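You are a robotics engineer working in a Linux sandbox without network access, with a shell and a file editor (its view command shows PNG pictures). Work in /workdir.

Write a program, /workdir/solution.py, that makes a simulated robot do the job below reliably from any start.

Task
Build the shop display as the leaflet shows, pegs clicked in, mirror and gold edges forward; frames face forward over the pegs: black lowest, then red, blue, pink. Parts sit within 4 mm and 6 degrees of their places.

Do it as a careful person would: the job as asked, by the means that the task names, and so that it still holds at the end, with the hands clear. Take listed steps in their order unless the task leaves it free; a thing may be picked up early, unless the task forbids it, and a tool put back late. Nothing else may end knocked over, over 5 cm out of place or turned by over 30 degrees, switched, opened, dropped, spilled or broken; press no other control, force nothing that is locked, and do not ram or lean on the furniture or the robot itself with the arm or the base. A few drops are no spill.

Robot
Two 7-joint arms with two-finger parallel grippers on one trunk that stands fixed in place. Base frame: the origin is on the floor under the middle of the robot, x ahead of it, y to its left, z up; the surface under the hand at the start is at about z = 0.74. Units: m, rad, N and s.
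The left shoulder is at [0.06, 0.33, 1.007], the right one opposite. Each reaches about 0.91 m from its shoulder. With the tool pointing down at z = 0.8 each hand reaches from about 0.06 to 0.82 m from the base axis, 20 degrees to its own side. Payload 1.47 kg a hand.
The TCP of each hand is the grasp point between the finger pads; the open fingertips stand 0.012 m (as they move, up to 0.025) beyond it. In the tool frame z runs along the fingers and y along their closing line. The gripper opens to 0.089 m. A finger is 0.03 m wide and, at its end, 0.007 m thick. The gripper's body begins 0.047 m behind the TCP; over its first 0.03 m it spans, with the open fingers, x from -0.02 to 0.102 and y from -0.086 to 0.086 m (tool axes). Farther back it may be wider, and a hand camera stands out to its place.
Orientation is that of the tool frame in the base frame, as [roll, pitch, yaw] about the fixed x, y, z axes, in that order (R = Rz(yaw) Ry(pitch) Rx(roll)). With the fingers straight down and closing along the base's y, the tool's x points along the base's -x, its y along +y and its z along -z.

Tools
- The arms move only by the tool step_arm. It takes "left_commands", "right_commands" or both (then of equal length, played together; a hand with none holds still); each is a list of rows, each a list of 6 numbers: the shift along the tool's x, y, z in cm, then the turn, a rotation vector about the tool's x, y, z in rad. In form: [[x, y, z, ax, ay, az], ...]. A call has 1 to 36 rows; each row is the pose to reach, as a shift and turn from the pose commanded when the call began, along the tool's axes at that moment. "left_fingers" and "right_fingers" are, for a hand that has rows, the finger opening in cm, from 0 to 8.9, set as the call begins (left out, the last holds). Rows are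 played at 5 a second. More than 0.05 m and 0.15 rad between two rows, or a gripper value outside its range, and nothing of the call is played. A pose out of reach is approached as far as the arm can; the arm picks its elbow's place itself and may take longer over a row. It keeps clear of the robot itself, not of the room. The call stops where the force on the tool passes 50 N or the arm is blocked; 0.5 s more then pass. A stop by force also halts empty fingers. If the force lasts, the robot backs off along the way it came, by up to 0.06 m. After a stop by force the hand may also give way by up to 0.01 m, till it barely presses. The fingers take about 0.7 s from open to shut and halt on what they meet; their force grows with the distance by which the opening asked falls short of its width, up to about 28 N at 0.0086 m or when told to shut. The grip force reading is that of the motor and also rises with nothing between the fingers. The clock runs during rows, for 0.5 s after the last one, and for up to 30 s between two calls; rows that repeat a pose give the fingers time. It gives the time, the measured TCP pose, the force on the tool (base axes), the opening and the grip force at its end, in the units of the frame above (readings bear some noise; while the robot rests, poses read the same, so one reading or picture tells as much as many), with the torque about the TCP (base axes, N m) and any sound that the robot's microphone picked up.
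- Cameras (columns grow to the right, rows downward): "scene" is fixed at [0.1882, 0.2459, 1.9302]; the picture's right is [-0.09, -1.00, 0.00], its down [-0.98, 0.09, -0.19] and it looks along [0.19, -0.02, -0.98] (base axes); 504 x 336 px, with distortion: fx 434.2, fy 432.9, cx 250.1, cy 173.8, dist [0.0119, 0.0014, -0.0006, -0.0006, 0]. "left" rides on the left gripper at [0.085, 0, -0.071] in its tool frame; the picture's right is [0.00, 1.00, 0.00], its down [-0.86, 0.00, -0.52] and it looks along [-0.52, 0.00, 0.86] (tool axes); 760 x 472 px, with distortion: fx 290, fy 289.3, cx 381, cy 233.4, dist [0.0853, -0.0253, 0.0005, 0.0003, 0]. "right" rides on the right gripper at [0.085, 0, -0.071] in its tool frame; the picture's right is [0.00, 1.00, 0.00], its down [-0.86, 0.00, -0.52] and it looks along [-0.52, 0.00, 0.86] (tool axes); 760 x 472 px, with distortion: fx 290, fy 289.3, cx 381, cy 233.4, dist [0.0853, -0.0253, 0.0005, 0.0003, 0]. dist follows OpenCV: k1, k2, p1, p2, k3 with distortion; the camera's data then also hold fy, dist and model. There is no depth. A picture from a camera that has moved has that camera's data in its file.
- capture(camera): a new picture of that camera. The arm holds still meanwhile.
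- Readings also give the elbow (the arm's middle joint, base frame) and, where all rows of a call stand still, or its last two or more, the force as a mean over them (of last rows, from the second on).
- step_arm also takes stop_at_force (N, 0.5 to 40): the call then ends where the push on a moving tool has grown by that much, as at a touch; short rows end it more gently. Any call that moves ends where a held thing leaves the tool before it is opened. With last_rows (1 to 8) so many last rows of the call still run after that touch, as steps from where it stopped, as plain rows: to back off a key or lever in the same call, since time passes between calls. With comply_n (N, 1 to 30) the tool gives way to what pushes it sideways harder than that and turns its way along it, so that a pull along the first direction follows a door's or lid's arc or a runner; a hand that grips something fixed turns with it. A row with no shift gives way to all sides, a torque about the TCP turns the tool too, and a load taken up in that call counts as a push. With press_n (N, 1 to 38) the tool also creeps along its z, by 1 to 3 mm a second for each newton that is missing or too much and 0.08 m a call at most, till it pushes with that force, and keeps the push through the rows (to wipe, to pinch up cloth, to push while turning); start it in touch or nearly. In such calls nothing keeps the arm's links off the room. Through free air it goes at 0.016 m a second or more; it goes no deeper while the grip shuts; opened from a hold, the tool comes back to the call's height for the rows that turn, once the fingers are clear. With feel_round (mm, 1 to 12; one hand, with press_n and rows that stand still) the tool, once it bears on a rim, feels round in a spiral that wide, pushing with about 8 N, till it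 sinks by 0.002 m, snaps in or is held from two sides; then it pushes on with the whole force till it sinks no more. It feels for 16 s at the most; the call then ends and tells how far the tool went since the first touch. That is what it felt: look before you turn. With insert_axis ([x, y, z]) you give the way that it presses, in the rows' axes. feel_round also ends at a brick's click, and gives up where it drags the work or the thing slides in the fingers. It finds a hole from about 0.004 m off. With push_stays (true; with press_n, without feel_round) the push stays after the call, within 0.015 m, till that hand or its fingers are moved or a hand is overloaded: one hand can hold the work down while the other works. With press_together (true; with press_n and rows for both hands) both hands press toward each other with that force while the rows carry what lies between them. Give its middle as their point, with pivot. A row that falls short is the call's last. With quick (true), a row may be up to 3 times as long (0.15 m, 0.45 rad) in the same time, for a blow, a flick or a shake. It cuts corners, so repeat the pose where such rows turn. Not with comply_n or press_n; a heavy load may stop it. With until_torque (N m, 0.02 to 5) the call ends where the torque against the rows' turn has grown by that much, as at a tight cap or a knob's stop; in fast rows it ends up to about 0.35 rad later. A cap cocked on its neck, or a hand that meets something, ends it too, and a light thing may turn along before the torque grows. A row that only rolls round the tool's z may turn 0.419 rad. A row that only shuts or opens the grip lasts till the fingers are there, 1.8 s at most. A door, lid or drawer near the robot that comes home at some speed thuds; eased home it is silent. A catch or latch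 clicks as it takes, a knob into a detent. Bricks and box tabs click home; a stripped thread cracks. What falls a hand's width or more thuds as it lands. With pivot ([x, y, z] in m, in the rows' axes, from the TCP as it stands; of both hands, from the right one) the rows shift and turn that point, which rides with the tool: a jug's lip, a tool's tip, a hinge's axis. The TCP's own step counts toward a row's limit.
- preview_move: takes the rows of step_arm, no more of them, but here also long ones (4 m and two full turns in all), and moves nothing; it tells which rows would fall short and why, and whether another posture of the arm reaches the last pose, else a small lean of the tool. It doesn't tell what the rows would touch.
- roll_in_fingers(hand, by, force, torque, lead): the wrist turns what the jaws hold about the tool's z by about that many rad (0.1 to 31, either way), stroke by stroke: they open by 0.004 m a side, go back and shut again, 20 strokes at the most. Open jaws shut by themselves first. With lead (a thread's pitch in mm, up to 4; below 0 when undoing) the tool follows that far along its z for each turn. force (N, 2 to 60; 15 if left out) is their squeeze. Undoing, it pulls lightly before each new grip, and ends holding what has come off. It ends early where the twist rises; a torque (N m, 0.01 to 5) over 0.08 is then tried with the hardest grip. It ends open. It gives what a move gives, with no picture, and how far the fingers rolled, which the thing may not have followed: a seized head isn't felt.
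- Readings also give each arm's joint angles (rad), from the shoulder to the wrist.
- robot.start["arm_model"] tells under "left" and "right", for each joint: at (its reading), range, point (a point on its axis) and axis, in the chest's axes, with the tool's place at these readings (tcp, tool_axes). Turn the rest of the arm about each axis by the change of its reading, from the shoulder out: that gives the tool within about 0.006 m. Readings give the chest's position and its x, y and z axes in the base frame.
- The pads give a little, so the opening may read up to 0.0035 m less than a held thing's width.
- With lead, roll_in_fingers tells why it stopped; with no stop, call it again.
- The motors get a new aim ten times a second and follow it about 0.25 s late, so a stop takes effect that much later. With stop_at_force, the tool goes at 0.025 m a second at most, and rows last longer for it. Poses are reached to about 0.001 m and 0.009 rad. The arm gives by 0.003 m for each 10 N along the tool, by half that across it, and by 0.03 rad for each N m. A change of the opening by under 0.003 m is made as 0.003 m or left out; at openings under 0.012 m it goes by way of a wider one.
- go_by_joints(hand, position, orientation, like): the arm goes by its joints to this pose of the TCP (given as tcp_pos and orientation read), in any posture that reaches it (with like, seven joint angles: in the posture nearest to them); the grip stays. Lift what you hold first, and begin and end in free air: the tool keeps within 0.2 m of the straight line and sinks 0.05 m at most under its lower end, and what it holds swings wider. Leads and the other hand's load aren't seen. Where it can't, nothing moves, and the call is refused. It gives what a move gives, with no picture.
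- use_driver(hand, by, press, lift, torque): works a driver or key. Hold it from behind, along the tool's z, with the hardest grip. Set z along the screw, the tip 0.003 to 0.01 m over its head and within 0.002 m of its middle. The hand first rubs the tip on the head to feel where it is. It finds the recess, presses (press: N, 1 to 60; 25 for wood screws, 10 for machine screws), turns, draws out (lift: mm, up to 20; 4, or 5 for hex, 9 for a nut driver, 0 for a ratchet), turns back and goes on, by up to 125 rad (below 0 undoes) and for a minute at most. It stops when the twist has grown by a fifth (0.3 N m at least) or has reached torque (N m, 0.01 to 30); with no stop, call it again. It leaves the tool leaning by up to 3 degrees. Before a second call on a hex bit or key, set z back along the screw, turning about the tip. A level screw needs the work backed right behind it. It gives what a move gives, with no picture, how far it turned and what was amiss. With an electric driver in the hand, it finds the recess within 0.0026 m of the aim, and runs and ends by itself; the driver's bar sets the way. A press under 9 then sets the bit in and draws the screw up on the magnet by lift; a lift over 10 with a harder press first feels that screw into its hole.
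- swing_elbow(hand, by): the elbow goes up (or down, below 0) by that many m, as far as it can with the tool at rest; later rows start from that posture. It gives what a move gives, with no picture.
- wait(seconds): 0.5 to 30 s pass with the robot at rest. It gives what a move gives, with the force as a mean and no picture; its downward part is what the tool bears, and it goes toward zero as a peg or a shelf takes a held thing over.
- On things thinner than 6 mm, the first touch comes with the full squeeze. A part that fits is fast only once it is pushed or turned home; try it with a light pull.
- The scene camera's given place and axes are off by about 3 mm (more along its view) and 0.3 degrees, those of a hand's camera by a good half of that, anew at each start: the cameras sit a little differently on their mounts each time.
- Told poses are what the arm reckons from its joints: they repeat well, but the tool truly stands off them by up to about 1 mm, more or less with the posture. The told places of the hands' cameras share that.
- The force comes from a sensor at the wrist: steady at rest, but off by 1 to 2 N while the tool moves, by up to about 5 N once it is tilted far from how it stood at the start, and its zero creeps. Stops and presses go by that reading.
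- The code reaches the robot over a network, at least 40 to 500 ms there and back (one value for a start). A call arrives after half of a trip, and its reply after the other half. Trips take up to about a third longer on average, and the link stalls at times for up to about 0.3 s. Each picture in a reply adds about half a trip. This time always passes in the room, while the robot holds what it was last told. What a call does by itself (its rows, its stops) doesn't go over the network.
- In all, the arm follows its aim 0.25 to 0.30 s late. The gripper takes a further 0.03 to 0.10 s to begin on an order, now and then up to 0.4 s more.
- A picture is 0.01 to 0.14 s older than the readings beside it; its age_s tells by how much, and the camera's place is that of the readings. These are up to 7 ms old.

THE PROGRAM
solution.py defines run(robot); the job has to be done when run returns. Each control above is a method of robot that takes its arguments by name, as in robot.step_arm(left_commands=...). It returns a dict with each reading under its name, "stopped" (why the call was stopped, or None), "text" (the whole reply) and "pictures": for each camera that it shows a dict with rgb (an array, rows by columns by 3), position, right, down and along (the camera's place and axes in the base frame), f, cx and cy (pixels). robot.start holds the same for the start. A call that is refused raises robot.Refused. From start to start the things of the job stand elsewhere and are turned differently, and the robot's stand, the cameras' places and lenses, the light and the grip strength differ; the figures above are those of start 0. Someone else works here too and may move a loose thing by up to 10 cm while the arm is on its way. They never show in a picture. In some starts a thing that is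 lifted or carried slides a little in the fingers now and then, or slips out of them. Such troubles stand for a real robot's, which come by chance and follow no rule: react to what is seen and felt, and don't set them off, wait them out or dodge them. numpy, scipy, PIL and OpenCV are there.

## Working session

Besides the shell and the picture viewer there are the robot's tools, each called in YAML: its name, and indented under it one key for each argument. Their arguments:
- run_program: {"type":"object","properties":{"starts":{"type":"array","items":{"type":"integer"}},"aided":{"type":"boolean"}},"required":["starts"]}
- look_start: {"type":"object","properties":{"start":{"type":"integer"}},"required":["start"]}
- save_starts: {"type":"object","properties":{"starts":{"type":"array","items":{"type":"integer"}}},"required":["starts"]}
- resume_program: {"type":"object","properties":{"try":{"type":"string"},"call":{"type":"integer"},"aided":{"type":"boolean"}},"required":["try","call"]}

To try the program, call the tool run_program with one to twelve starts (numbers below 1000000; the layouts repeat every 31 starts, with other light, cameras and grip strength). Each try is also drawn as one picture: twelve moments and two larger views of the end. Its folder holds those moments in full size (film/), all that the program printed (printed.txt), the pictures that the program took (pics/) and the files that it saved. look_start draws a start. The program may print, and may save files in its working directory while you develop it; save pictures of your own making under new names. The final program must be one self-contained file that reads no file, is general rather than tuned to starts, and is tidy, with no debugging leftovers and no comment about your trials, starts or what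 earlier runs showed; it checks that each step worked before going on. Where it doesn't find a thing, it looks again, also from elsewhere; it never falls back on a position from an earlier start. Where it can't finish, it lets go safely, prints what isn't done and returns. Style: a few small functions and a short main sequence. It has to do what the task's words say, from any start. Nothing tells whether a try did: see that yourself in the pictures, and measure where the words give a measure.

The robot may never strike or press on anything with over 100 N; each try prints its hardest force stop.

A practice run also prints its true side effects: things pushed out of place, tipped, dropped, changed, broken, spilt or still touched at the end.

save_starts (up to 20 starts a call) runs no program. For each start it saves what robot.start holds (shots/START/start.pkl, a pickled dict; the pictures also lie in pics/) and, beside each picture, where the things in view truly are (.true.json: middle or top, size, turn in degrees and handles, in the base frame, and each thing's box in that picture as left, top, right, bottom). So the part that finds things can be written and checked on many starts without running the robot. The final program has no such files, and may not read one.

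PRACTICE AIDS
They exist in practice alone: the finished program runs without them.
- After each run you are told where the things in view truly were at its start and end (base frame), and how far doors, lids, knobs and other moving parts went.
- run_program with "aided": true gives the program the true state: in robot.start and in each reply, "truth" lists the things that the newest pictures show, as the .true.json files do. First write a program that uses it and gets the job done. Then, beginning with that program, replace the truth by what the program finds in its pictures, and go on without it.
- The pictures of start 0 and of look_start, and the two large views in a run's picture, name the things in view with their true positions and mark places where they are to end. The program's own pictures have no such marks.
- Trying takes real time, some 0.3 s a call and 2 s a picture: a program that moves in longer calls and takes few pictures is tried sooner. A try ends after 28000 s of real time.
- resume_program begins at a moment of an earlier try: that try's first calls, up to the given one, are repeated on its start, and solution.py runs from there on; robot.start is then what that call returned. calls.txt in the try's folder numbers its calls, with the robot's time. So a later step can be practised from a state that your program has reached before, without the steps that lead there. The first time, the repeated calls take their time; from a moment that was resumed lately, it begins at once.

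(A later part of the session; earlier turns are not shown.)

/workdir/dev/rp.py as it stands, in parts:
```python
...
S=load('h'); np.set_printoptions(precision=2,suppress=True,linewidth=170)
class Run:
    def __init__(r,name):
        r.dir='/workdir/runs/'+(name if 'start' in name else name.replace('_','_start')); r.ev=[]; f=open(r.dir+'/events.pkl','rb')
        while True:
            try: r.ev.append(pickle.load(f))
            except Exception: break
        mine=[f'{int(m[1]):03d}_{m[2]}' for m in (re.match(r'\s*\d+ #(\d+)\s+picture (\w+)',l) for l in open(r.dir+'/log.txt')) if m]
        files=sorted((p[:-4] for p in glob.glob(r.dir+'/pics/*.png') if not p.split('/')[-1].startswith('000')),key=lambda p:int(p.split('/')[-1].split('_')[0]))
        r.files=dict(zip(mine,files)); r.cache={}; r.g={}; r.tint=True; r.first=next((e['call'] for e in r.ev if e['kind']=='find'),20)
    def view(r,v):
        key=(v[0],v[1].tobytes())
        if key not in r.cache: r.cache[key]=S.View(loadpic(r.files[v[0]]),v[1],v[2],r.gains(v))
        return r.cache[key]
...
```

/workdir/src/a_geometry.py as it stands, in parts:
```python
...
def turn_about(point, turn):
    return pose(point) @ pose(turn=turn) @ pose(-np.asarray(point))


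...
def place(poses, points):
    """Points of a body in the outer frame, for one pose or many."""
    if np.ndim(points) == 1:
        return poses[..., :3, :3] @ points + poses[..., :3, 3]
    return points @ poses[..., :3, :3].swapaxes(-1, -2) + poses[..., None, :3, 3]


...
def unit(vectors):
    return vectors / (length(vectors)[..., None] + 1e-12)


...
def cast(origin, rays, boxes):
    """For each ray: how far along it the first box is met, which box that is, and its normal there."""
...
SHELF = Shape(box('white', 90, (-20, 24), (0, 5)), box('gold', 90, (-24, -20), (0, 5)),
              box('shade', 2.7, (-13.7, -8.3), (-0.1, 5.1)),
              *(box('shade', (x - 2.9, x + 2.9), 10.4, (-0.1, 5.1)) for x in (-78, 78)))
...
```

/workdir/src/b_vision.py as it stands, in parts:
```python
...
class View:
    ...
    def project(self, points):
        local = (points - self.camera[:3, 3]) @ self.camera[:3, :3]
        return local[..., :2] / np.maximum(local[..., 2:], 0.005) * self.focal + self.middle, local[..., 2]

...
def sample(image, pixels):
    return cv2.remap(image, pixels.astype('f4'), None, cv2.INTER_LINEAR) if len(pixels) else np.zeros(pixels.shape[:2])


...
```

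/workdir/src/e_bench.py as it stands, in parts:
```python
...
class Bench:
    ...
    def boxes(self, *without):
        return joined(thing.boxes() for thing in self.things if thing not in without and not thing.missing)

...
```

```bash
cd /workdir; cat src/b_vision.py
```

```text
# ---------------------------------------------------------------- seeing

ANY = (-9, -9, 369, 369)
PAINTS = {  # Ranges of hue (degrees), saturation and brightness: from, wholly from, wholly to, to.
    'table': [((120, 135, 165, 178), (0.15, 0.27, 0.6, 0.7), (0.15, 0.25, 2, 2))],
    'teal': [((161, 170, 190, 198), (0.2, 0.33, 2, 2), (0.06, 0.14, 2, 2)),
             ((152, 160, 190, 198), (0.56, 0.68, 2, 2), (0.06, 0.14, 2, 2))],
    'navy': [((180, 200, 242, 255), (0.1, 0.2, 2, 2), (0.02, 0.08, 0.68, 0.8))],
    'blue': [((175, 212, 245, 258), (0.28, 0.45, 2, 2), (0.12, 0.22, 2, 2))],
    'red': [((-16, -8, 12, 26), (0.25, 0.52, 2, 2), (0.15, 0.28, 2, 2))],
    'pink': [((-40, -25, 8, 25), (0.06, 0.17, 0.42, 0.55), (0.36, 0.52, 2, 2))],
    'gold': [((36, 42, 65, 95), (0.28, 0.45, 2, 2), (0.14, 0.26, 2, 2)),
             ((28, 34, 65, 95), (0.58, 0.7, 2, 2), (0.14, 0.26, 2, 2)),
             ((28, 36, 105, 122), (0.5, 0.62, 2, 2), (0.05, 0.1, 0.33, 0.45))],
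    'wood': [((18, 25, 41, 48), (0.2, 0.3, 0.8, 2), (0.12, 0.3, 2, 2))],
    'card': [((18, 25, 56, 66), (0.25, 0.36, 2, 2), (0.12, 0.24, 2, 2))],
    'purple': [((250, 265, 300, 315), (0.25, 0.4, 2, 2), (0.06, 0.14, 2, 2))],
    'white': [(ANY, (-1, -1, 0.17, 0.27), (0.5, 0.72, 2, 2))],
    'grey': [(ANY, (-1, -1, 0.16, 0.28), (-1, -1, 0.7, 0.85))],
    'black': [(ANY, (-1, -1, 0.36, 0.52), (-1, -1, 0.17, 0.42))],
    'shade': [(ANY, (-1, -1, 2, 2), (-1, -1, 0.35, 0.7))],
    'glass': [(ANY, (-1, -1, 2, 2), (-1, -1, 0.5, 0.7))]}


class View:
    """A picture freed of its distortion and colour cast, with the pose of its camera and the robot's boxes at that time."""

    def __init__(self, picture, camera, robot_boxes, gains):
        self.camera, self.robot_boxes, self.gains, self.known = camera, robot_boxes, gains, {}
        self.focal, self.middle = np.array([picture['f'], picture['fy']]), np.array([picture['cx'], picture['cy']]) - 0.5
        self.lens = np.r_[np.c_[np.diag(self.focal), self.middle], [Z]]
        balanced = cv2.transform(np.ascontiguousarray(picture['rgb'], np.uint8), np.diag(gains / gains[1]))
        whole = cv2.cvtColor(balanced, cv2.COLOR_RGB2RGBA)
        flat = cv2.undistort(whole, self.lens, np.array(picture['dist'], float))
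        self.rgb, self.valid = cv2.GaussianBlur(flat[..., :3], (0, 0), 0.5), (flat[..., 3] == 255).astype(np.uint8)
        self.hsv = cv2.cvtColor(self.rgb, cv2.COLOR_RGB2HSV_FULL)

    def project(self, points):
        local = (points - self.camera[:3, 3]) @ self.camera[:3, :3]
        return local[..., :2] / np.maximum(local[..., 2:], 0.005) * self.focal + self.middle, local[..., 2]

    def rays(self, pixels):
        return np.c_[(pixels - self.middle) / self.focal, np.ones(len(pixels))] @ self.camera[:3, :3].T

    def likeness(self, paint):
        """How much each pixel looks like this paint, from 0 to 255."""
        if paint not in self.known:
            level, ramp, layers = np.arange(256) / 256, (0, 255, 255, 0), []
            for hue, saturation, brightness in PAINTS[paint]:
                table = np.dstack([np.interp((level * 360 - hue[0]) % 360 + hue[0] + 1e-6, hue, ramp),
                                   np.interp(level, saturation, ramp), np.interp(level * self.gains[1], brightness, ramp)])
                h, s, v = cv2.split(cv2.LUT(self.hsv, table.astype(np.uint8)))
                layers.append(np.minimum(np.minimum(h, s), v))
            self.known[paint] = np.max(layers, 0) * self.valid
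        return self.known[paint]

    def cover(self, boxes, shown=True):
        """The pixels of these boxes, or of those that are to be shown as far as higher ones leave them in sight."""
        mask, points = np.zeros_like(self.valid), corners(boxes)
        (pixels, depths), shown = self.project(points), np.broadcast_to(shown, len(boxes))
        for k in np.argsort(points[..., 2].max(1)):
            if depths[k].max() > 0.005:
                cv2.fillConvexPoly(mask, cv2.convexHull(np.rint(pixels[k]).astype(np.int32)), int(shown[k]))
        return grown(mask, 2)

    def shadows(self, others):
        """The pixels that may be dark without showing a thin black thing: wide dark patches, and the walls and grooves of other things."""
        rows, columns = np.mgrid[2:self.valid.shape[0]:4, 2:self.valid.shape[1]:4]
        boxes = joined([TOP, others[(others['half'].max(1) > 0.04) | (others['paint'] == 'navy')]])
        far, which, normals = cast(self.camera[:3, 3], self.rays(np.c_[columns.ravel(), rows.ravel()]), boxes)
        walls = np.isfinite(far) & (normals[:, 2] < 0.5) & (boxes['paint'][which] != 'white')
        walls = grown(cv2.resize(np.uint8(255 * walls).reshape(rows.shape), self.valid.shape[::-1]), 2)
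        patches = grown(255 - grown(255 - self.likeness('black'), 9), 9)
        return np.max([walls, patches, 255 * self.cover(others[others['paint'] == 'groove'])], 0)

    def evidence(self, paints, others):
        """Likeness to each paint, without the pixels that the robot and other things account for."""
        told, known, black = self.cover(self.robot_boxes) * 255, set(others['paint']) - {'groove'}, 'black' in paints
        if black:
            told, known = np.maximum(told, self.shadows(others)), known - {'grey'}
        for paint in known:
            shown = others['paint'] == paint
            covered = self.cover(others, shown) if black or paint == 'wood' else self.cover(others[shown])
            told = np.maximum(told, covered * self.likeness(paint))
        return np.array([cv2.subtract(self.likeness(paint), grown(told, 1)) for paint in paints])


def grown(image, pixels):
    return cv2.dilate(image, np.ones((2 * pixels + 1,) * 2, np.uint8))


def sample(image, pixels):
    return cv2.remap(image, pixels.astype('f4'), None, cv2.INTER_LINEAR) if len(pixels) else np.zeros(pixels.shape[:2])


@dataclass
class Play:
    """How far a thing may be off: within a plane (shift, turn) and out of it (lift, tilt)."""
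    shift: float
    turn: float
    lift: float = 1 * MM
    tilt: float = 0.004
    normal: np.ndarray = field(default_factory=Z.copy)

    def spread(self):
        along, zero = np.outer(self.normal, self.normal), np.zeros((3, 3))
        across = np.eye(3) - along
        return np.block([[self.shift * across + self.lift * along, zero], [zero, self.turn * along + self.tilt * across]])


def nudged(poses, pivot, steps):
    centre = place(poses, pivot)
    return pose(centre + steps[..., :3], steps[..., 3:]) @ pose(-centre) @ poses


class Search:
    """Finds poses that put a shape's paints inside its edges, and not outside them."""

    def __init__(self, shape, views, others):
        edges = shape.edges[shape.edges['paint'] != 'glass'][:200]
        paints, self.paint = np.unique(edges['paint'], return_inverse=True)
        self.shape, self.views, self.main = shape, views, np.bincount(self.paint).argmax()
        self.points = np.stack([edges['at'] + edges['in'], edges['at'] + edges['out'] * max(2.5 * MM, shape.size / 40)], 1)
        self.sharp = [view.evidence(paints, others) for view in views]
        self.soft = [np.array([cv2.blur(layer, (5, 5)) for layer in layers]) for layers in self.sharp]

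    def score(self, poses, images, count):
        points = self.points[:count].reshape(-1, 3)
        points, total = np.c_[points, np.ones(len(points))].T.astype('f4'), 0
        weights = np.tile(np.float32([1, -0.7]), points.shape[1] // 2)
        for view, layers in zip(self.views, images):
            rows = (view.lens @ inverse(view.camera)[:3] @ poses).astype('f4').swapaxes(0, 1)
            u, v, depth = rows @ points
            depth = np.maximum(depth, 0.005)
            v = np.clip(v / depth, 0, layers.shape[1] - 1) + np.repeat(self.paint[:count], 2).astype('f4') * layers.shape[1]
            total = total + cv2.remap(np.concatenate(layers), u / depth, v, cv2.INTER_NEAREST) @ weights
        return total

    def on_paint(self, view, layers, heights):
        """Points at these heights that a view shows in the shape's main paint."""
        pixels, eye = np.argwhere(layers[self.main] > 100)[:, ::-1], view.camera[:3, 3]
        rays = view.rays(RANDOM.choice(pixels if len(pixels) else [(0, 0)], len(heights)))
        return eye + rays * ((heights - eye[2]) / np.minimum(rays[:, 2], -0.01))[:, None]

    def own_points(self, poses):
        return place(poses, RANDOM.choice(self.points[self.paint == self.main, :1], len(poses)))[:, 0]

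    def guesses(self, resting, inside):
        """Poses like the resting ones, turned any way, with a point of the shape on a pixel of its paint."""
        count, found = 24000 // len(self.views), [resting[:1]]
        for view, layers in zip(self.views, self.sharp):
            poses = pose(turn=np.outer(RANDOM.uniform(0, 2 * math.pi, count), Z)) @ RANDOM.choice(resting, count)
            own = self.own_points(poses)
            poses[:, :3, 3] += self.on_paint(view, layers, own[:, 2]) - own
            found.append(poses[inside(place(poses, self.shape.centre))])
        return np.concatenate(found)

    def tumbles(self, inside):
        """Poses turned anyhow and at any height, with a point of the shape where several views show its paint."""
        heights = TABLE + 0.25 * RANDOM.random(80000 // len(self.views)) ** 2
        points = np.concatenate([self.on_paint(view, layers, heights) for view, layers in zip(self.views, self.sharp)])
        votes = sum(sample(layers[self.main], view.project(points.reshape(-1, 100, 3))[0]).ravel() / 255
                    for view, layers in zip(self.views, self.soft))
        points = points[np.argsort(RANDOM.random(len(points)) * 0.6 - votes)[:8000]]
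        points = np.r_[points[:1], points[inside(points)]]
        poses = pose(turn=Rotation.from_quat(RANDOM.normal(size=(30000, 4))).as_rotvec())
        poses[:, :3, 3] = RANDOM.choice(points, len(poses)) - self.own_points(poses)
        lowest = place(poses, self.points[:40, 0])[..., 2].min(1)
        return np.r_[poses[:1], poses[(lowest > TABLE - 5 * MM) & inside(place(poses, self.shape.centre))]]

    def distinct(self, poses, scores, count):
        """The best poses, leaving out those that are nearly the same as a better one."""
        marks, left, picked = place(poses, self.points[:12, 0]), np.argsort(-scores), []
        while len(left) and len(picked) < count:
            picked.append(left[0])
            left = left[length(marks[left] - marks[left[0]]).max(1) > max(5 * MM, self.shape.size / 25)]
        return poses[picked]

    def climb(self, poses, play, keep):
        """The best poses reached from these by ever smaller random steps, best first."""
        poses = poses[np.argsort(-self.score(poses, self.soft, 24))[:2500]]
        poses = self.distinct(poses, self.score(poses, self.soft, 80), keep)
        for stage in range(10):
            steps = RANDOM.normal(size=(len(poses), 24 + 4 * stage, 6)) @ play.spread() * 0.72 ** stage
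            steps *= RANDOM.random(steps.shape[:2])[..., None] * (np.arange(steps.shape[1]) > 0)[:, None]
            tries = nudged(poses[:, None], self.shape.centre, steps)
            scores = self.score(tries.reshape(-1, 4, 4), self.soft if stage < 6 else self.sharp, 80 + 13 * stage)
            scores = scores.reshape(len(poses), -1)
            poses = self.distinct(tries[np.arange(len(poses)), scores.argmax(1)], scores.max(1), max(3, len(poses) * 0.72))
        return poses


class Outline:
    """The edges of a shape that show in a view, and what lies on their two sides."""

    def __init__(self, view, shape, where, others):
        edges = shape.edges[:800]
        pixels, depth = view.project(place(where, edges['at']))
        along, out = (view.project(place(where, edges['at'] + 1e-4 * edges[way]))[0] - pixels for way in ('along', 'out'))
        normals = unit(along[:, ::-1] * (1, -1))
        normals *= np.where((normals * out).sum(1) < 0, -1, 1)[:, None]
        keep = (depth > 0.03) & (length(along) * depth > 0.006)
        keep &= sample(view.valid, pixels[:, None] + normals[:, None] * [[-4], [4]]).min(1) > 0
        others = joined([others, view.robot_boxes])
        spots = view.project(corners(others))[0]
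        near = (spots.max(1) > pixels.min(0) - 2).all(1) & (spots.min(1) < pixels.max(0) + 2).all(1)
        boxes, eye = joined([moved(shape.boxes, where), others[near]]), view.camera[:3, 3]
        keep[keep] = cast(eye, view.rays(pixels[keep]), boxes)[0] > depth[keep] - 0.8 * MM
        pixels, normals, depth = pixels[keep], normals[keep], depth[keep]
        paint, own, upness, hidden = [], [], [], False
        for side in (-1.2, 1.2):
            far, which, normal = cast(eye, view.rays(pixels + side * normals), boxes)
            paint.append(np.where(np.isinf(far), 'table', boxes['paint'][which]))
            own.append(np.isfinite(far) & (which < len(shape.boxes)))
            upness.append(np.where(np.isinf(far), 1, normal[:, 2]))
            hidden = hidden | (~own[-1] & (far < depth - 2 * MM))
        same, step = paint[0] == paint[1], upness[0] - upness[1]
        shows = own[0] & ~hidden & (~same | (np.abs(step) > 0.6))
        self.view, self.at, self.normals = view, edges['at'][keep][shows], normals[shows]
        self.inner, self.outer = paint[0][shows], np.where(own[1], paint[1], '')[shows]
        self.crease = (same * np.sign(step))[shows, None]

    def measure(self, where, reach):
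        """For each edge point: the pixel where the edge is seen, and how clearly."""
        view, offsets = self.view, np.arange(-2 * reach - 3, 2 * reach + 4) / 2
        pixels = view.project(place(where, self.at))[0]
        lines = pixels[:, None] + self.normals[:, None] * offsets[:, None]
        colours = sample(view.rgb, lines).astype(float)
        slope = length(colours[:, 4:-2] - colours[:, 2:-4])
        darkens = np.sign(colours[:, :-6].sum(2) - colours[:, 6:].sum(2))
        fits = np.zeros_like(slope)
        for paint in set(self.inner) | set(self.outer) - {''}:
            like = sample(view.likeness(paint), lines) / 255
            before, after = like[:, :-6], like[:, 6:]
            inner = np.where(self.crease, (darkens == self.crease) * np.minimum(before, after) * 0.6, before - after)
            fits = np.maximum(fits, (self.inner == paint)[:, None] * inner)
            fits = np.maximum(fits, (self.outer == paint)[:, None] * (self.crease == 0) * (after - before))
        offsets = offsets[3:-3]
        best = (np.sqrt(slope) * fits * np.exp(-(offsets / reach) ** 2)).argmax(1)
        centre, each = offsets[best], np.arange(len(best))
        for _ in range(3):
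            weights = slope ** 2 * np.exp(-(offsets - centre[:, None]) ** 2 / 1.5) + 1e-9
            centre = weights @ offsets / weights.sum(1)
        clear = np.minimum(1, 2.5 * fits[each, best]) * np.clip(slope[each, best] / 6 - 0.5, 0, 1)
        return pixels + self.normals * centre[:, None], clear

    def errors(self, where, seen, pivot):
        """How far the seen edges are from the shape's, and how that changes with a small step of the shape."""
        view, points = self.view, place(where, self.at)
        pixels, depth = view.project(points)
        by_shift = np.c_[self.normals * view.focal, -(self.normals * (pixels - view.middle)).sum(1)] / depth[:, None]
        by_shift = by_shift @ view.camera[:3, :3].T
        return ((seen - pixels) * self.normals).sum(1), np.c_[by_shift, np.cross(points - place(where, pivot), by_shift)]


@dataclass
class Fit:
    pose: np.ndarray
    matched: float = 0.0
    expected: int = 0

    @property
    def share(self):
        return self.matched / (self.expected + 4)

    @property
    def worth(self):
        return self.share * self.matched


def fit(shape, views, others, start, play, guess=None, pivot=None):
    """Lays the shape's edges on those in the views, keeping within the play about the guess.

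    Blur moves all edges in or out a little. That swell is found along with the pose, lest it be taken for distance.
    """
    where, guess, swell = start, start if guess is None else guess, 0
    pivot, stiffness = shape.centre if pivot is None else pivot, block_diag(inverse(play.spread() @ play.spread()), 1 / 0.4 ** 2)
    for stage, reach in enumerate((7, 4, 3, 3)):
        if stage % 2 == 0:
            outlines = [o for o in (Outline(view, shape, where, others) for view in views) if len(o.at) > 3]
        if not outlines:
            return Fit(start)
        seen, clear = zip(*(o.measure(where, reach) for o in outlines))
        clear = np.concatenate(clear)
        for scale in np.geomspace(reach * 0.7, reach * 0.3, 4):
            errors, slopes = map(np.concatenate, zip(*(o.errors(where, s, pivot) for o, s in zip(outlines, seen))))
            errors, slopes = errors - swell, np.c_[slopes, np.ones(len(slopes))]
            weights = clear / (1 + (errors / scale) ** 2) ** 2
            weights *= 1.5 * min(1, 60 / (weights.sum() + 1e-9))
            off = np.r_[place(where, pivot) - place(guess, pivot), turn_of(where @ inverse(guess)), swell]
            step = np.linalg.solve(slopes.T * weights @ slopes + stiffness, slopes.T @ (weights * errors) - stiffness @ off)
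            where, swell = nudged(where, pivot, step[:6]), np.clip(swell + step[6], -1, 1)
    return Fit(where, (clear * np.exp(-(errors / 1.5) ** 2)).sum(), len(clear))


def colour_gains(pictures):
    """The factors on red, green and blue that take out a camera's brightness and its warm or cold cast, going by the green top."""
    red, green, blue = np.concatenate([picture['rgb'][::4, ::4].reshape(-1, 3) for picture in pictures]).T.astype(float)
    top = (green > 1.35 * red) & (green > blue) & (green > 50)
    coldness = np.median(blue[top] / green[top]) / 0.8
    return (160 / np.percentile(green[top], 75)) ** 0.8 * coldness ** np.array([0.5, 0, -0.9])


def calibrated(mount, views, opening):
    """The camera's true pose on its hand, from where the open fingers show in views taken in the tool frame."""
    shape, others, play = Shape(fingers(opening)), gripper(opening)[4:10], Play(1.8 * MM, 0.002, 1.8 * MM, 0.002)
    found = Fit(np.eye(4))
    for spread, count in ((3 * MM, 40), (2 * MM, 20), (0, 1)):
        starts = pose(RANDOM.normal(size=(count, 3)) * spread) @ found.pose
        found = max((fit(shape, views, others, start, play, np.eye(4), mount[:3, 3]) for start in starts), key=lambda each: each.share)
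    return inverse(found.pose) @ mount if found.share > 0.45 else mount


def best_fit(shape, views, others, starts, play):
    return max((fit(shape, views, others, start, play) for start in starts), key=lambda found: found.worth)


def turned_round(shape, where):
    """The pose that is most easily taken for this one."""
    return where @ turn_about(shape.centre, math.pi * (X if shape is PEG else Z))


def refit(shape, views, others, starts, play, roam):
    """The fit at the first of these poses, unless one within the roaming play of any of them is clearly better."""
    near = fit(shape, views, others, starts[0], play)
    steps = RANDOM.normal(size=(300, len(starts), 6)) @ roam.spread()
    poses = Search(shape, views, others).climb(nudged(np.array(starts), shape.centre, steps).reshape(-1, 4, 4), roam, 12)
    far = best_fit(shape, views, others, poses[:2], play)
    return far if far.worth > 1.15 * near.worth + 20 * shape.size else near


def find(shape, views, others, resting, play, inside):
    """Looks for a shape wherever its centre is inside, in poses like the resting ones or, with none given, in any."""
    search = Search(shape, views, others)
    poses = search.tumbles(inside) if resting is None else search.guesses(resting, inside)
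    poses = search.climb(poses, replace(play, shift=shape.size / 4, turn=0.6), 48)
    return best_fit(shape, views, others, [*poses[:3], turned_round(shape, poses[0])], play)


def bench_outline(views):
    """The corners of the green top, from where the views show it."""
    xs, ys = np.meshgrid(np.arange(0.1, 1.2, 0.005), np.arange(-0.7, 1.1, 0.005))
    cells = np.dstack([xs, ys, np.full_like(xs, TABLE)])
    green = np.any([sample(view.likeness('table') * (view.hsv[..., 1] > 80), view.project(cells)[0]) > 128 for view in views], 0)
    pieces = cv2.connectedComponents(cv2.erode(green.astype(np.uint8), np.ones((3, 3), np.uint8)))[1]
    largest = np.bincount(pieces[pieces > 0]).argmax()
    return cv2.convexHull(cells[pieces == largest][:, :2].astype('f4'))[:, 0]


def within(outline, points):
    """How far the points lie inside a convex outline."""
    inward = unit((np.roll(outline, -1, 0) - outline)[:, ::-1] * (-1, 1))
    return (points[..., :2] @ inward.T - (outline * inward).sum(1)).min(-1)
```

```bash
cd /workdir; python dev/lg.py 035_180 88 130 | cut -c1-170 | head -90; grep -l "shelf slipped" runs/03*/log.txt runs/02[5-9]*/log.txt | head -40
```

```text
88    step l n=2 fingers=6.2 -> (545.7 613.9 817.3) F(-0.1 -0.3 -0.1) w62.0
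89   track shelf@(545 614 754) 0.83 of 92 moved (0.7 0.3 -0.1) (0.1 0 0) =  (546 614 752) yaw -88.2 tilt 0.1
89   track shelf@(624 617 754) 0.83 of 70 moved (-0.8 -0.5 -0.1) (0 0 0) =  (623 617 752) yaw -88.2 tilt 0.0
90   step l n=11 saf=6 -> (546.0 614.4 767.6) F(-0.4 -0.2 0.2) w62.0
91   track shelf@(546 614 754) 0.77 of 92 moved (0 0 -0.3) (0.1 0 0.0) =  (546 614 752) yaw -88.2 tilt 0.1
91   close_on left shelf@(546 614 754) step l n=2 fingers=0 -> (546.0 614.5 767.9) F(-0.7 0 0.2) w48.0 step l n=6  -> (546.5 614.6 808.2) F(-0.2 -0.2 -0.4) w48.0
93  insert left seat shelf (0 23 98) 
93   park right
93   straighten left
93   move left (582 249 885) yaw 89.9 tilt 180.0 step l n=10  -> (604.5 427.7 1074.9) F(0.1 -0.4 -0.3) w48.0 
94    FORCED DROP (610 428 1060) yaw -87.7 tilt 20.2
95    step l n=2 fingers=6.8 -> (604.5 427.6 1074.8) F(0.1 -0.3 0.1) w68.4
96    wait r n=0 seconds=1 -> (299.8 -619.8 1119.9) F(0.6 0 0.0) w88.9
97    step l n=2 fingers=3.0 -> (604.2 426.8 1074.7) F(0.1 -0.5 0.0) w30.4
97    TROUBLE the shelf slipped out of the fingers
97 empty_hands
97 seek shelf@(609 428 754)
97  look_at 0.312
97   park right
97   move left (544 392 968) yaw 25.0 tilt 150.9 step l n=15  -> (544.8 391.5 967.8) F(0 -0.5 0.6) w29.9 
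99  look_at 0.312
99   park right
99   move left (585 555 936) yaw 46.8 tilt 148.1 step l n=12  -> (586.1 554.5 936.1) F(0.1 -0.4 0.0) w29.9 
101  search_round shelf@(609 428 754) 0.16
101   fit share 0.13 of 140 moved (7.9 1.2 -0.4) (0 0 0.0)
101   find share 0.39 of 191
101   0.39 of 215 moved (38.0 3.1 -10.2) (-3.6 19.7 -1.7)
101   0.39 of 215 moved (38.0 3.0 -10.3) (-3.6 19.5 -1.7)
101   find share 0.61 of 215
101   find share 0.61 of 215
101   find share 0.61 of 215
101   find share 0.61 of 215
101   find share 0.61 of 215
101   find share 0.61 of 215
101   find share 0.61 of 215
101   find share 0.61 of 215 =  0.61 (650 431 763) yaw -88.1 tilt 179.0
101  look_at 0.243
101   park right
101   move left (615 383 899) yaw 37.2 tilt 152.3 step l n=15  -> (615.7 383.8 898.9) F(0 -0.9 0.5) w29.9 
103  look_at 0.243
103   park right
103   move left (617 483 899) yaw 49.9 tilt 154.5 step l n=11  -> (618.3 484.1 898.6) F(0.5 -0.4 -0.1) w30.4 
105  measure shelf@(609 428 754) (650 431 763) yaw -88.1 tilt 179.0
105   0.60 of 196 moved (0.2 0 -0.2) (0 0.5 -0.1)
105   0.59 of 196 moved (0 -0.1 0.0) (0 0 -0.1)
105   0.58 of 196 moved (0 -0.1 0.1) (0 0 -0.1)
105   0.58 of 196 moved (0 -0.2 0.1) (0 0 0) =  0.58 (650 431 757) yaw 91.8 tilt 0.0
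105 bring seat shelf (0 23 98)
105  best_plan shelf@(650 431 760) = plan 5.8 left grasp at(0 0 2) z(0.00 0.00 -1.00) x(1.00 0.00 0.00) w48
105  take_hold shelf@(650 431 760) left grasp at(0 0 2) z(0.00 0.00 -1.00) x(1.00 0.00 0.00) w48
105   park right
105   move left (650 431 831) yaw 91.8 tilt 180 0.06 step l n=12  -> (650.7 431.1 830.5) F(-0.4 -0.1 0.2) w29.9  step l n=2 fingers=6.0 -> (650.8 431.1 830.4) F(-0.2 -0.1
108   track shelf@(650 431 760) 0.62 of 92 moved (0.4 -0.4 0.2) (0 0 0.1) =  (650 431 757) yaw 91.9 tilt 0.1
109   step l n=11 saf=6 -> (650.4 430.8 780.6) F(-0.2 -0.2 0.1) w60.1
110   track shelf@(650 431 760) 0.58 of 92 moved (-0.3 0 0.2) (-0.1 0 -0.1) =  (650 431 758) yaw 91.8 tilt 0.1
110   close_on left shelf@(650 431 760) step l n=2 fingers=0 -> (650.6 430.7 781.5) F(-0.7 -0.5 -0.1) w48.0 step l n=6  -> (650.2 431.1 821.6) F(-0.2 -0.3 -0.7) w48.0
112  insert left seat shelf (0 23 98) 
112   park right
112   move left (582 249 893) yaw -90.1 tilt 180.0 step l n=34  -> (582.6 249.5 892.2) F(-0.2 0 -0.4) w48.0 
113   track_held left
114    fit share 0.63 of 88 moved (-0.4 0.1 0.6) (0.1 0 0.0)
114    fit share 0.68 of 87 moved (-0.2 0 1.1) (0.7 0 0.1) =  (582 249 869) yaw -90.1 tilt 0.3
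114    track plinth@(563 249 750) 0.004 0.62 of 168 moved (-0.2 0.8 -0.2) (0 0 0) =  (563 250 740) yaw -90.1 tilt 0.0
114    fit share 0.54 of 50 moved (0.1 0.1 0) (0 0 0) = (586 250 838) yaw -90.1 tilt 0.0
114   misfit 9.91 (0.8 -3.1 31.5) (-0.1 0.3 0.0)
115   step l n=6 saf=5 -> (584.4 250 871.3) F(-0.2 -0.4 -0.4) w48.0
115   track_held left 0
116    fit share 0.67 of 88 moved (0 0 0.0) (0 0 0)
116    fit share 0.67 of 88 moved (0 0 0) (0.1 0 0) =  (584 250 848) yaw -90.1 tilt 0.3
116    track plinth@(563 250 750) 0.004 0.66 of 172 moved (-0.1 0 -0.1) (0 0 0) =  (562 250 740) yaw -90.1 tilt 0.0
116    fit share 0.53 of 43 moved (0.1 0.1 0.0) (0 0 0) = (585 250 838) yaw -90.1 tilt 0.0
116   misfit 3.32 (0.2 -1.3 10.6) (0 0.3 0.0)
116   work_in left shelf (586 250 861) yaw -90.2 tilt 179.3 0.0018
117    step l n=12 saf=3.5 -> (585.5 250.8 861.0) F(-0.2 -0.4 0.7) M(05 02 0.02) w48.0 STOP12 touch = 1
117   track_held left 0
118    fit share 0.70 of 90 moved (0 0 0.0) (0 -0.1 0.0)
118    fit share 0.70 of 90 moved (0 -0.1 -0.1) (0.2 -0.2 0.0) =  (585 250 838) yaw -90 tilt 0.3
118    track plinth@(562 250 750) 0.004 0.69 of 165 moved (0.3 0.2 -0.2) (0 0 0.1) =  (563 250 740) yaw -90 tilt 0.0
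118    fit share 0.53 of 40 moved (0.1 0.1 0.0) (0 0 0) = (586 250 838) yaw -90.1 tilt 0.0
118   misfit 0.21 (-0.2 -0.4 0.4) (0.2 -0.2 0.1)
118   let_go left step l n=2 fingers=5.5 -> (585.6 250.7 861.0) F(-0.1 -0.2 -0.1) w54.3 step l n=5  -> (585.4 250.9 910.8) F(0.1 0 -0.3) w54.3 = (586 250 838) yaw -90.1 t
121  confirm seat shelf (0 23 98) shelf@(585 250 841)
121   sits_right seat shelf (0 23 98) shelf@(585 250 841)
121     track plinth@(563 250 750) 0.004 0.68 of 216 moved (-0.1 0.1 -0.2) (0 0 0) =  (563 250 740) yaw -90.1 tilt 0.0
121     fit share 0.62 of 87 moved (0.1 0.1 0) (0 0 0.0) = (586 250 838) yaw -90.1 tilt 0.0
121    0.77 of 80 moved (-0.2 -0.1 0.1) (0 -0.4 -0.1)
121    misfit 0.34 (0 -0.6 0.6) (0.6 -0.3 0.0) = 1 (585 250 838) yaw -90 tilt 0.7
121 bring seat shelf (0 73 126)
121  best_plan shelf@(623 617 754) = plan 0 left grasp at(0 0 2) z(0.00 0.00 -1.00) x(-1.00 0.00 00) w48
121  take_hold shelf@(623 617 754) left grasp at(0 0 2) z(0.00 0.00 -1.00) x(-1.00 0.00 00) w48
runs/030_start64/log.txt
runs/030_start78/log.txt
runs/031_start64/log.txt
runs/031_start69/log.txt
runs/031_start76/log.txt
runs/031_start88/log.txt
runs/035_start161/log.txt
runs/035_start172/log.txt
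runs/035_start178/log.txt
runs/035_start180/log.txt
runs/035_start185/log.txt
runs/026_start12/log.txt
runs/026_start19/log.txt
runs/026_start21/log.txt
runs/026_start23/log.txt
runs/026_start24/log.txt
runs/026_start26/log.txt
runs/026_start27/log.txt
runs/026_start6/log.txt
runs/028_start49/log.txt
runs/028_start52/log.txt
runs/029_start47/log.txt
```

```bash
cd /workdir; cat src/g_skills.py
```

```text
# ---------------------------------------------------------------- picking, handing over and seating

def close_on(arm, thing, grasp):
    """Shuts the fingers on a thing, which the pads draw to their middle."""
    arm.set_fingers(0)
    if arm.width < 2 * MM if grasp['made_up'] else abs(arm.width - grasp['width']) > 2.5 * MM + thing.kind.wobble * 0.08:
        raise Trouble(f'the fingers missed the {thing.kind.name}')
    meant = inverse(grasp['tool'])
    error = place(inverse(arm.pose) @ thing.pose, grasp['at']) - place(meant, grasp['at'])
    arm.held, arm.grip = thing, pose(error * (1, 0, 1)) @ meant


def let_go(arm, away=None):
    """Opens the fingers a little and draws the hand back."""
    arm.held = None
    arm.set_fingers(arm.width + RELEASE)
    arm.shift(HOVER * (way_out(arm.aim) if away is None else away), 0.012)


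def take_hold(bench, thing, hold):
    """Brings the open fingers round a thing and shuts them, looking on the way whether it is still there."""
    arm, grasp = hold.arm, hold.grasp

    def goal(back=0):
        tool = thing.pose @ grasp['entry']
        return pose(back * way_out(tool)) @ tool

    def look_again(tolerance, enough):
        planned, view = goal(), bench.look(arm)
        track(bench, thing, [view], enough=enough)
        if thing.lost or np.greater(offset(goal(), planned, 0.02 * Z), (tolerance, 25 * tolerance)).any():
            raise Trouble(f'the {thing.kind.name} is not where it was')
        return view

    shun(bench, thing, hold)
    bench.travel(arm, goal(HOVER), grasp['opening'])
    view = look_again(0.014, SEEN)
    for other in bench.loose():
        if other is not thing and not other.lost and clearance(moved(grasp['taking'], thing.pose)[None], other.boxes())[0] < 0.015:
            track(bench, other, [view])
    if np.isinf(hold_costs([arm], raised(thing.pose, 0.7 * MM)[None], grasp[None], True, bench.boxes(thing))):
        raise Trouble(f'there is no room round the {thing.kind.name}')
    try:
        arm.creep([goal(HOVER), goal()], 0.005, 6)
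        if thing.kind.shape is not PEG:
            look_again(0.006, 0.7 * SEEN)
        if offset(arm.pose, goal())[0] > 1.5 * MM:
            arm.creep([goal()], 0.003, 6)
        if offset(arm.pose, goal())[0] > 3 * MM:
            raise Trouble(f'the fingers met something at the {thing.kind.name}')
        close_on(arm, thing, grasp)
    except Trouble:
        thing.lost = True
        arm.set_fingers(grasp['opening'])
        arm.shift(HOVER * way_out(arm.aim))
        raise


def shun(bench, owner, hold):
    """Makes a hold that is being tried at a thing or a seat, and those like it, dearer for the next time."""
    apart, angle = offset(owner.kind.grasps['entry'], hold.grasp['entry'])
    owner.shunned[bench.arms.index(hold.arm)] += 2.5 * np.exp(-apart / 0.02 - angle / 0.5)


def pick(bench, thing, hold):
    take_hold(bench, thing, hold)
    thing.fallen, thing.origin, thing.shunned = False, thing.pose, 0 * thing.shunned
    hold.arm.shift(0.04 * Z, 0.008)


def reach_in(giver, taker, grasp):
    """Moves the taker's open fingers round the held thing. Where they come near the giver's, it goes by touching them."""
    thing, goal = giver.held, giver.held.pose @ grasp['tool']
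    gap = clearance(moved(fingers(grasp['opening']), goal)[None], moved(fingers(giver.width), giver.pose))[0]
    if not taker.creep([goal @ pose(-0.03 * Z), goal @ pose(-0.006 * Z)], 0.005, 5):
        if gap < 3 * MM and taker.creep([goal @ pose((gap + 0.005) * Z)], 0.0015, 3):
            thing.pose = pose(np.clip((inverse(goal) @ taker.pose)[2, 3] - gap, -5 * MM, 5 * MM) * goal[:3, 2]) @ thing.pose
        taker.creep([thing.pose @ grasp['tool']], 0.003, 8)
    return offset(taker.pose, thing.pose @ grasp['tool'])[0] < 2.5 * MM


def take_over(bench, giver, hold):
    """Brings the other hand round the held thing, going by its own camera, and shuts it."""
    thing, taker, grasp, play = giver.held, hold.arm, hold.grasp, Play(1.5 * MM, 0.02, 1.5 * MM, 0.02)
    track_held(bench, giver, aside=False)
    bench.travel(taker, thing.pose @ grasp['tool'] @ pose(-0.035 * Z), grasp['opening'])
    giver.set_fingers(0)
    found = refit(thing.kind.shape, [bench.look(taker)], bench.boxes(thing), [thing.pose], play, replace(play, shift=4 * MM, lift=4 * MM))
    thing.pose = found.pose if found.share > SEEN else thing.pose
    if reach_in(giver, taker, grasp):
        with contextlib.suppress(Trouble):
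            close_on(taker, thing, grasp)
    if not taker.held:
        taker.set_fingers(grasp['opening'])
        taker.shift(-0.04 * taker.aim[:3, 2])
        giver.set_fingers(0)


def hand_over(bench, plan):
    giver, taker = plan.first.arm, plan.second.arm
    bench.travel(giver, plan.meeting @ inverse(giver.grip))
    for _ in range(3):
        take_over(bench, giver, plan.second)
        if taker.held:
            let_go(giver, -giver.aim[:3, 2])
            return taker.set_fingers(0)
    raise Trouble(f'the {giver.held.kind.name} could not be handed over')


def put_down(bench, arm, spot):
    thing = arm.held
    bench.travel(arm, raised(spot, 0.035) @ inverse(arm.grip))
    track_held(bench, arm)
    goal = spot @ inverse(arm.grip)
    arm.creep([raised(goal, 0.03), raised(goal, 0.008)], 0.005, 3)
    arm.creep([raised(goal, -0.5 * MM)], 0.002, 3)
    if spot is thing.origin and thing.kind.push and 0.008 < (arm.pose - goal)[2, 3] < 0.016:
        arm.feel_round(thing.kind.push)
    if (arm.pose - goal)[2, 3] > 0.008:
        arm.shift(0.03 * Z)
        track_held(bench, arm, True)
        raise Trouble(f'something is in the way of putting the {thing.kind.name} down')
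    let_go(arm)
    thing.pose = settled(bench, thing, thing.pose)
    track(bench, thing, [bench.look(arm)])


def seat_pose(bench, seat, views):
    """Where a seat is, going by the whole display and then by the parts that bear it."""
    track(bench, bench.plinth, views, 0.004)
    if bench.plinth.lost:
        track(bench, bench.plinth, views, 0.05)
    others, play = bench.boxes(*(each.thing for each in seat.on)), Play(0.4 * MM, 0.002, 0.2 * MM, 0.0005)
    found = fit(shape_of(*seat.on), views, others, bench.plinth.pose, play, pivot=seat.at[:3, 3])
    return (found.pose if found.share > SEEN else bench.plinth.pose) @ seat.at


def misfit(thing, where):
    """How far a thing is from a pose, as a share of what is let pass. Height counts less for what only stands on a shelf."""
    shape, poses, pushed = thing.kind.shape, where @ thing.kind.twins, bool(thing.kind.push)
    apart = length(place(thing.pose - poses, shape.centre) * (1, 1, 1 if pushed else 0.5))
    angles = math.acos(min(1, thing.pose[:3, 2] @ where[:3, 2])) / 3 if shape is PEG else offset(thing.pose, poses)[1]
    proud = place(thing.pose - poses, shape.corners)[..., 2].max(1) * pushed
    return np.maximum(np.maximum(apart, 0.85 * proud) / (3.2 * MM), angles / 0.08).min()


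def touch_down(arm, home, clear, beyond=1.5 * MM):
    """Comes down on a pose from so far above it till the load touches something, and tells how far above the pose that is."""
    over = raised(home, clear)
    arm.creep([raised(arm.pose, max(0, (over - arm.pose)[2, 3])), over, over, raised(home, -beyond)], 0.0013, 3.5)
    return (arm.pose - home)[2, 3]


def work_in(arm, kind, home, step):
    """Lowers a part to its home pose, and tells whether it gets there. From the rim it is tried to each side, and then felt in."""
    def height():
        return (arm.pose - home)[2, 3] / MM

    def sinks(aside):
        touch_down(arm, pose(aside) @ home, (min(height(), kind.depth) + 2.5) * MM)
        if kind.push and not kind.drop and 1.2 < height() < min(kind.depth - 0.7, 6.6):
            arm.bear(0.7 * kind.push, 2)
            arm.bear(1, 1)
        return height() < min(0.55 * kind.depth, 6.6)

    if not sinks(np.zeros(3)) and kind.push:
        along = unit(np.cross(Z, arm.pose[:3, 1]))
        along *= step * math.copysign(1, np.cross((arm.load - arm.idle)[1], Z) @ along)
        if not any(sinks(side * along) for side in ((0, 1, -1) if kind.sidestep else (1, -1, 0))):
            arm.feel_round(kind.push)
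    return height() < 3


def find_hole(arm, kind, home, along, step):
    """Touches the shelf beside the hole with the peg, and tells whether the peg then sinks below that at the hole.

    The peg is tried a step to the camera's side. If it touches early, it hangs farther down the line of sight, and the step is longer.
    """
    early = touch_down(arm, pose(0.009 * along) @ home, (arm.pose - home)[2, 3], 0.006) - kind.depth * MM
    home = pose(early * Z + (step + 0.65 * early) * unit(arm.pose[:3, 0] * (1, 1, 0))) @ home
    if touch_down(arm, home, (kind.depth + 2.5) * MM) > 2.8 * MM:
        arm.feel_round(kind.push)
    return -MM < (arm.pose - home)[2, 3] < 2.8 * MM


def insert(bench, arm, seat, twin):
    """Brings the held part into its seat, looking again at each stage, and lets go once it is seen or felt to be in."""
    thing, kind, where = arm.held, seat.kind, bench.plinth.pose @ seat.at

    def goal(above, ahead=0):
        return where @ pose(np.array([0, -ahead, above + kind.drop]) * MM) @ twin @ inverse(arm.grip)

    def look_again(aside=None):
        nonlocal where
        where = seat_pose(bench, seat, track_held(bench, arm, aside))
        return misfit(thing, raised(where, kind.drop * MM)) < (1 if kind.push else 0.65 + 0.1 * tried)

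    def lower(step):
        if bench.plinth.lost or offset(arm.pose, goal(kind.depth + 26, kind.sidestep))[0] > 0.014:
            return False
        near = goal(kind.depth + 5, kind.sidestep / 4)
        if arm.creep([goal(kind.depth + 20, kind.sidestep), goal(kind.depth + 8, kind.sidestep), near], 0.005, 5):
            look_again(True)
            return False
        arm.settle()
        look_again(False)
        if bench.plinth.lost or offset(arm.pose, goal(kind.depth + 5))[0] > 0.007:
            return False
        if kind.shape is PEG:
            return find_hole(arm, kind, goal(0), where[:3, 0], step)
        return work_in(arm, kind, goal(0), step) and kind.push and look_again(False) or look_again(True)

    for tried, step in enumerate((1.2, 3.6, -1.2, 2) if kind.shape is PEG else (1.8, 3, 1.3, 2.2, 3.8)):
        bench.travel(arm, goal(kind.depth + 26, kind.sidestep))
        start = arm.aim
        look_again()
        if lower(step * MM):
            let_go(arm)
            thing.pose = raised(thing.pose, -kind.drop * MM)
            return where
        arm.shift((start - arm.aim)[2, 3] * Z, 0.006)
        arm.settle()
        if bench.plinth.lost:
            bench.park(arm)
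            seek(bench, bench.plinth)
            where = bench.plinth.pose @ seat.at
    raise Trouble(f'the {kind.name} does not go into its place')


def click_in(arm, top):
    """Presses on the top of a peg with the shut fingertips, harder each time, and tells whether it has clicked."""
    touch, clicks = pose(top + tip_of(0) * Z - arm.aim[:3, 3]) @ arm.aim, arm.clicks
    arm.play(arm.through([raised(touch, 0.02), raised(touch, 0.02), raised(touch, 0.01)], 0.008), 0)
    arm.settle()
    if arm.creep([raised(touch, 0.006), raised(touch, -0.004)], 0.002, 4):
        start = arm.pose
        for force in (17, 27, 36, 44):
            if arm.clicks == clicks and offset(arm.pose, start)[0] < 3.5 * MM:
                arm.bear(force, 2 if force < 25 else 3)
    arm.play(arm.through([raised(touch, 0.04)], 0.012), 0.03)
    return arm.clicks > clicks


def sits_right(bench, seat, thing, views):
    """Measures a part against its seat."""
    where, shape, others = seat_pose(bench, seat, views), thing.kind.shape, bench.boxes(thing)
    play = Play(2.5 * MM, 5 * MM / shape.size, 2.5 * MM, 2.5 * MM / shape.size)
    found = refit(shape, views, others, [thing.pose], play, replace(play, shift=4 * MM, lift=4 * MM))
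    if shape is MIRROR:
        found.pose = glass_side(found.pose, views, others)
    thing.pose, thing.lost = found.pose if found.share > SEEN else thing.pose, found.share < 1.7 * SEEN
    return not bench.plinth.lost and found.share > SEEN and misfit(thing, where) < seat.leeway


def confirm(bench, seat, thing, views):
    """Enters a part in its seat if views of its face show it there. If not, it counts as loose again."""
    seat.thing = None
    points, distance = place(bench.plinth.pose @ seat.at, thing.kind.shape.corners), 0.15 + thing.kind.shape.size / 2
    if all(abs(unit(view.camera[:3, 3] - thing.centre()) @ thing.pose[:3, :3] @ thing.kind.face) < 0.3 for view in views):
        views = [*views, look_at(bench, points, distance, views)]
    right = sits_right(bench, seat, thing, views) or sits_right(bench, seat, thing, look_round(bench, points, distance))
    seat.leeway, thing.fallen = min(1.05, seat.leeway + 0.15), not right
    if not right:
        raise Trouble(f'the {thing.kind.name} does not sit right')
    bench.enter(seat, thing)


def draw(bench, thing, handles, site):
    """Takes hold of a thing by one of these handles and draws it over the bench to a site."""
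    grasps, motion = handles[0].kind.grasps, site @ inverse(settled(bench, thing, thing.pose))
    costs = np.array([pick_costs(bench, handle, bench.boxes(handle)) for handle in handles])
    ends = np.array([motion @ handle.pose for handle in handles])
    costs += hold_costs(bench.arms, ends, grasps, False, bench.boxes(thing, *handles)).swapaxes(0, 1)
    for handle, hand, grasp in cheapest(costs, 1):
        arm = bench.arms[hand]
        take_hold(bench, handles[handle], Hold(arm, grasps[grasp]))
        grip = inverse(arm.pose) @ thing.pose
        arm.creep([motion @ arm.aim], 0.004, 16)
        bench.note(thing, arm.pose @ grip)
        let_go(arm)
        track(bench, thing, [bench.look(arm)], 0.02)


def draw_display(bench):
    """Draws the display to its site by a side panel or, while the dish is in the way, slides that aside."""
    spots = dish_spots(bench)
    gaps = clearance(moved(DISH.boxes, spots), swept_plinth(bench, bench.site))
    if gaps[0] < 4 * MM:
        draw(bench, bench.dish, [bench.dish], spots[gaps.argmax()])
    else:
        draw(bench, bench.plinth, [seat.thing for seat in bench.seats[1:3]], bench.site)


def drag(bench, thing):
    """Slides a part with the shut fingertips to where it can be picked. Tells whether there is a way to."""
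    plan = plan_drag(bench, thing)
    if plan:
        arm, tool, shift = plan
        bench.travel(arm, pose(HOVER * way_out(tool)) @ tool, 0)
        thing.lost = True
        if not arm.creep([pose(0.008 * way_out(tool)) @ tool], 0.005, 3):
            if arm.creep([raised(tool, -0.005) if thing.on_rails() else tool], 0.002, 3):
                arm.bear(5, 2)
            start = arm.pose
            arm.creep([pose(shift) @ start], 0.004, 10)
            thing.pose = pose((arm.pose - start)[:3, 3]) @ thing.pose
        arm.play(arm.through([pose(HOVER * way_out(tool)) @ arm.aim], 0.012))
    return bool(plan)
```

```bash
cd /workdir; cat /tmp/sv3.txt; cat > dev/flip.py <<'EOF'
from rp import *
MM=0.001
def widths(where,view):
    where=where if where[2,2]>0 else where@S.turn_about(S.SHELF.centre,np.pi*S.Y)
    across=np.arange(-8,8.01,0.2); eye=view.camera[:3,3]
    for x in (-78,78):
        pts=np.array([[(x+d,y,5) for d in across] for y in (-6,-3,0,3,6)])*MM
        P=S.place(where,pts); px,dep=view.project(P); c=P[2,40]
        if (S.sample(view.valid,px)==0).any() or dep.min()<0.03: continue
        if (S.cast(eye,P[:,::10].reshape(-1,3)-eye,view.robot_boxes)[0]<1).any(): continue
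        g=S.sample(view.rgb,px).astype(float).mean((0,2))
        mmpx=16/np.linalg.norm(px[2,0]-px[2,-1])
        yield np.linalg.norm(c-eye),mmpx,S.unit(eye-c)@where[:3,:3],g
out=[]
for d in sorted(sum((glob.glob('/workdir/runs/'+p) for p in sys.argv[2:]),[])):
    name=d.split('/')[-1].replace('start','')
    try: r=Run(name)
    except Exception as e: continue
    for e in r.ev:
        if e['kind']=='refit' and len(e['boxes'])==5 and (e['boxes']['paint']==S.SHELF.boxes['paint']).all():
            T=e['result']['pose']
            if e['result']['matched']/(e['result']['expected']+4)<0.4 or abs(T[2,2])<0.7: continue
            for v in e['views']:
                if np.linalg.norm(v[1][:3,3]-T[:3,3])>0.22 or v[0] not in r.files: continue
                for w in widths(T,r.view(v)): out.append((name,e['call'],*w))
        if len(r.cache)>20: r.cache.clear()
pickle.dump(out,open(sys.argv[1],'wb')); print(len(out))
EOF
OMP_NUM_THREADS=1 timeout 500 python dev/flip.py /tmp/flipA.pkl '035_*' '034_*' '031_start64' '031_start69' '031_start76' '031_start88' '030_start64' '030_start78'
```

```text
035_start158 1 x 0.44..1.13 y -0.55..0.84 68 77 61 65 79 48 62 49 49 49 85 27 56 64 68 64 70 0 59 0 72 0 70 0 
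035_start161 1 x 0.19..0.92 y -0.50..0.89 62 63 62 55 52 55 55 55 56 55 55 55 55 55 56 77 78 62 67 68 70 63 0 65 0 64 0 61 0 
035_start163 1 x 0.38..1.12 y -0.60..0.79 79 79 71 70 78 47 63 47 46 47 81 13 52 67 62 62 71 0 62 0 59 0 65 0 
035_start164 1 x 0.28..1.01 y -0.50..0.89 77 75 71 75 63 44 62 44 43 43 75 0 50 68 60 66 69 0 64 0 70 0 70 0 
799
```

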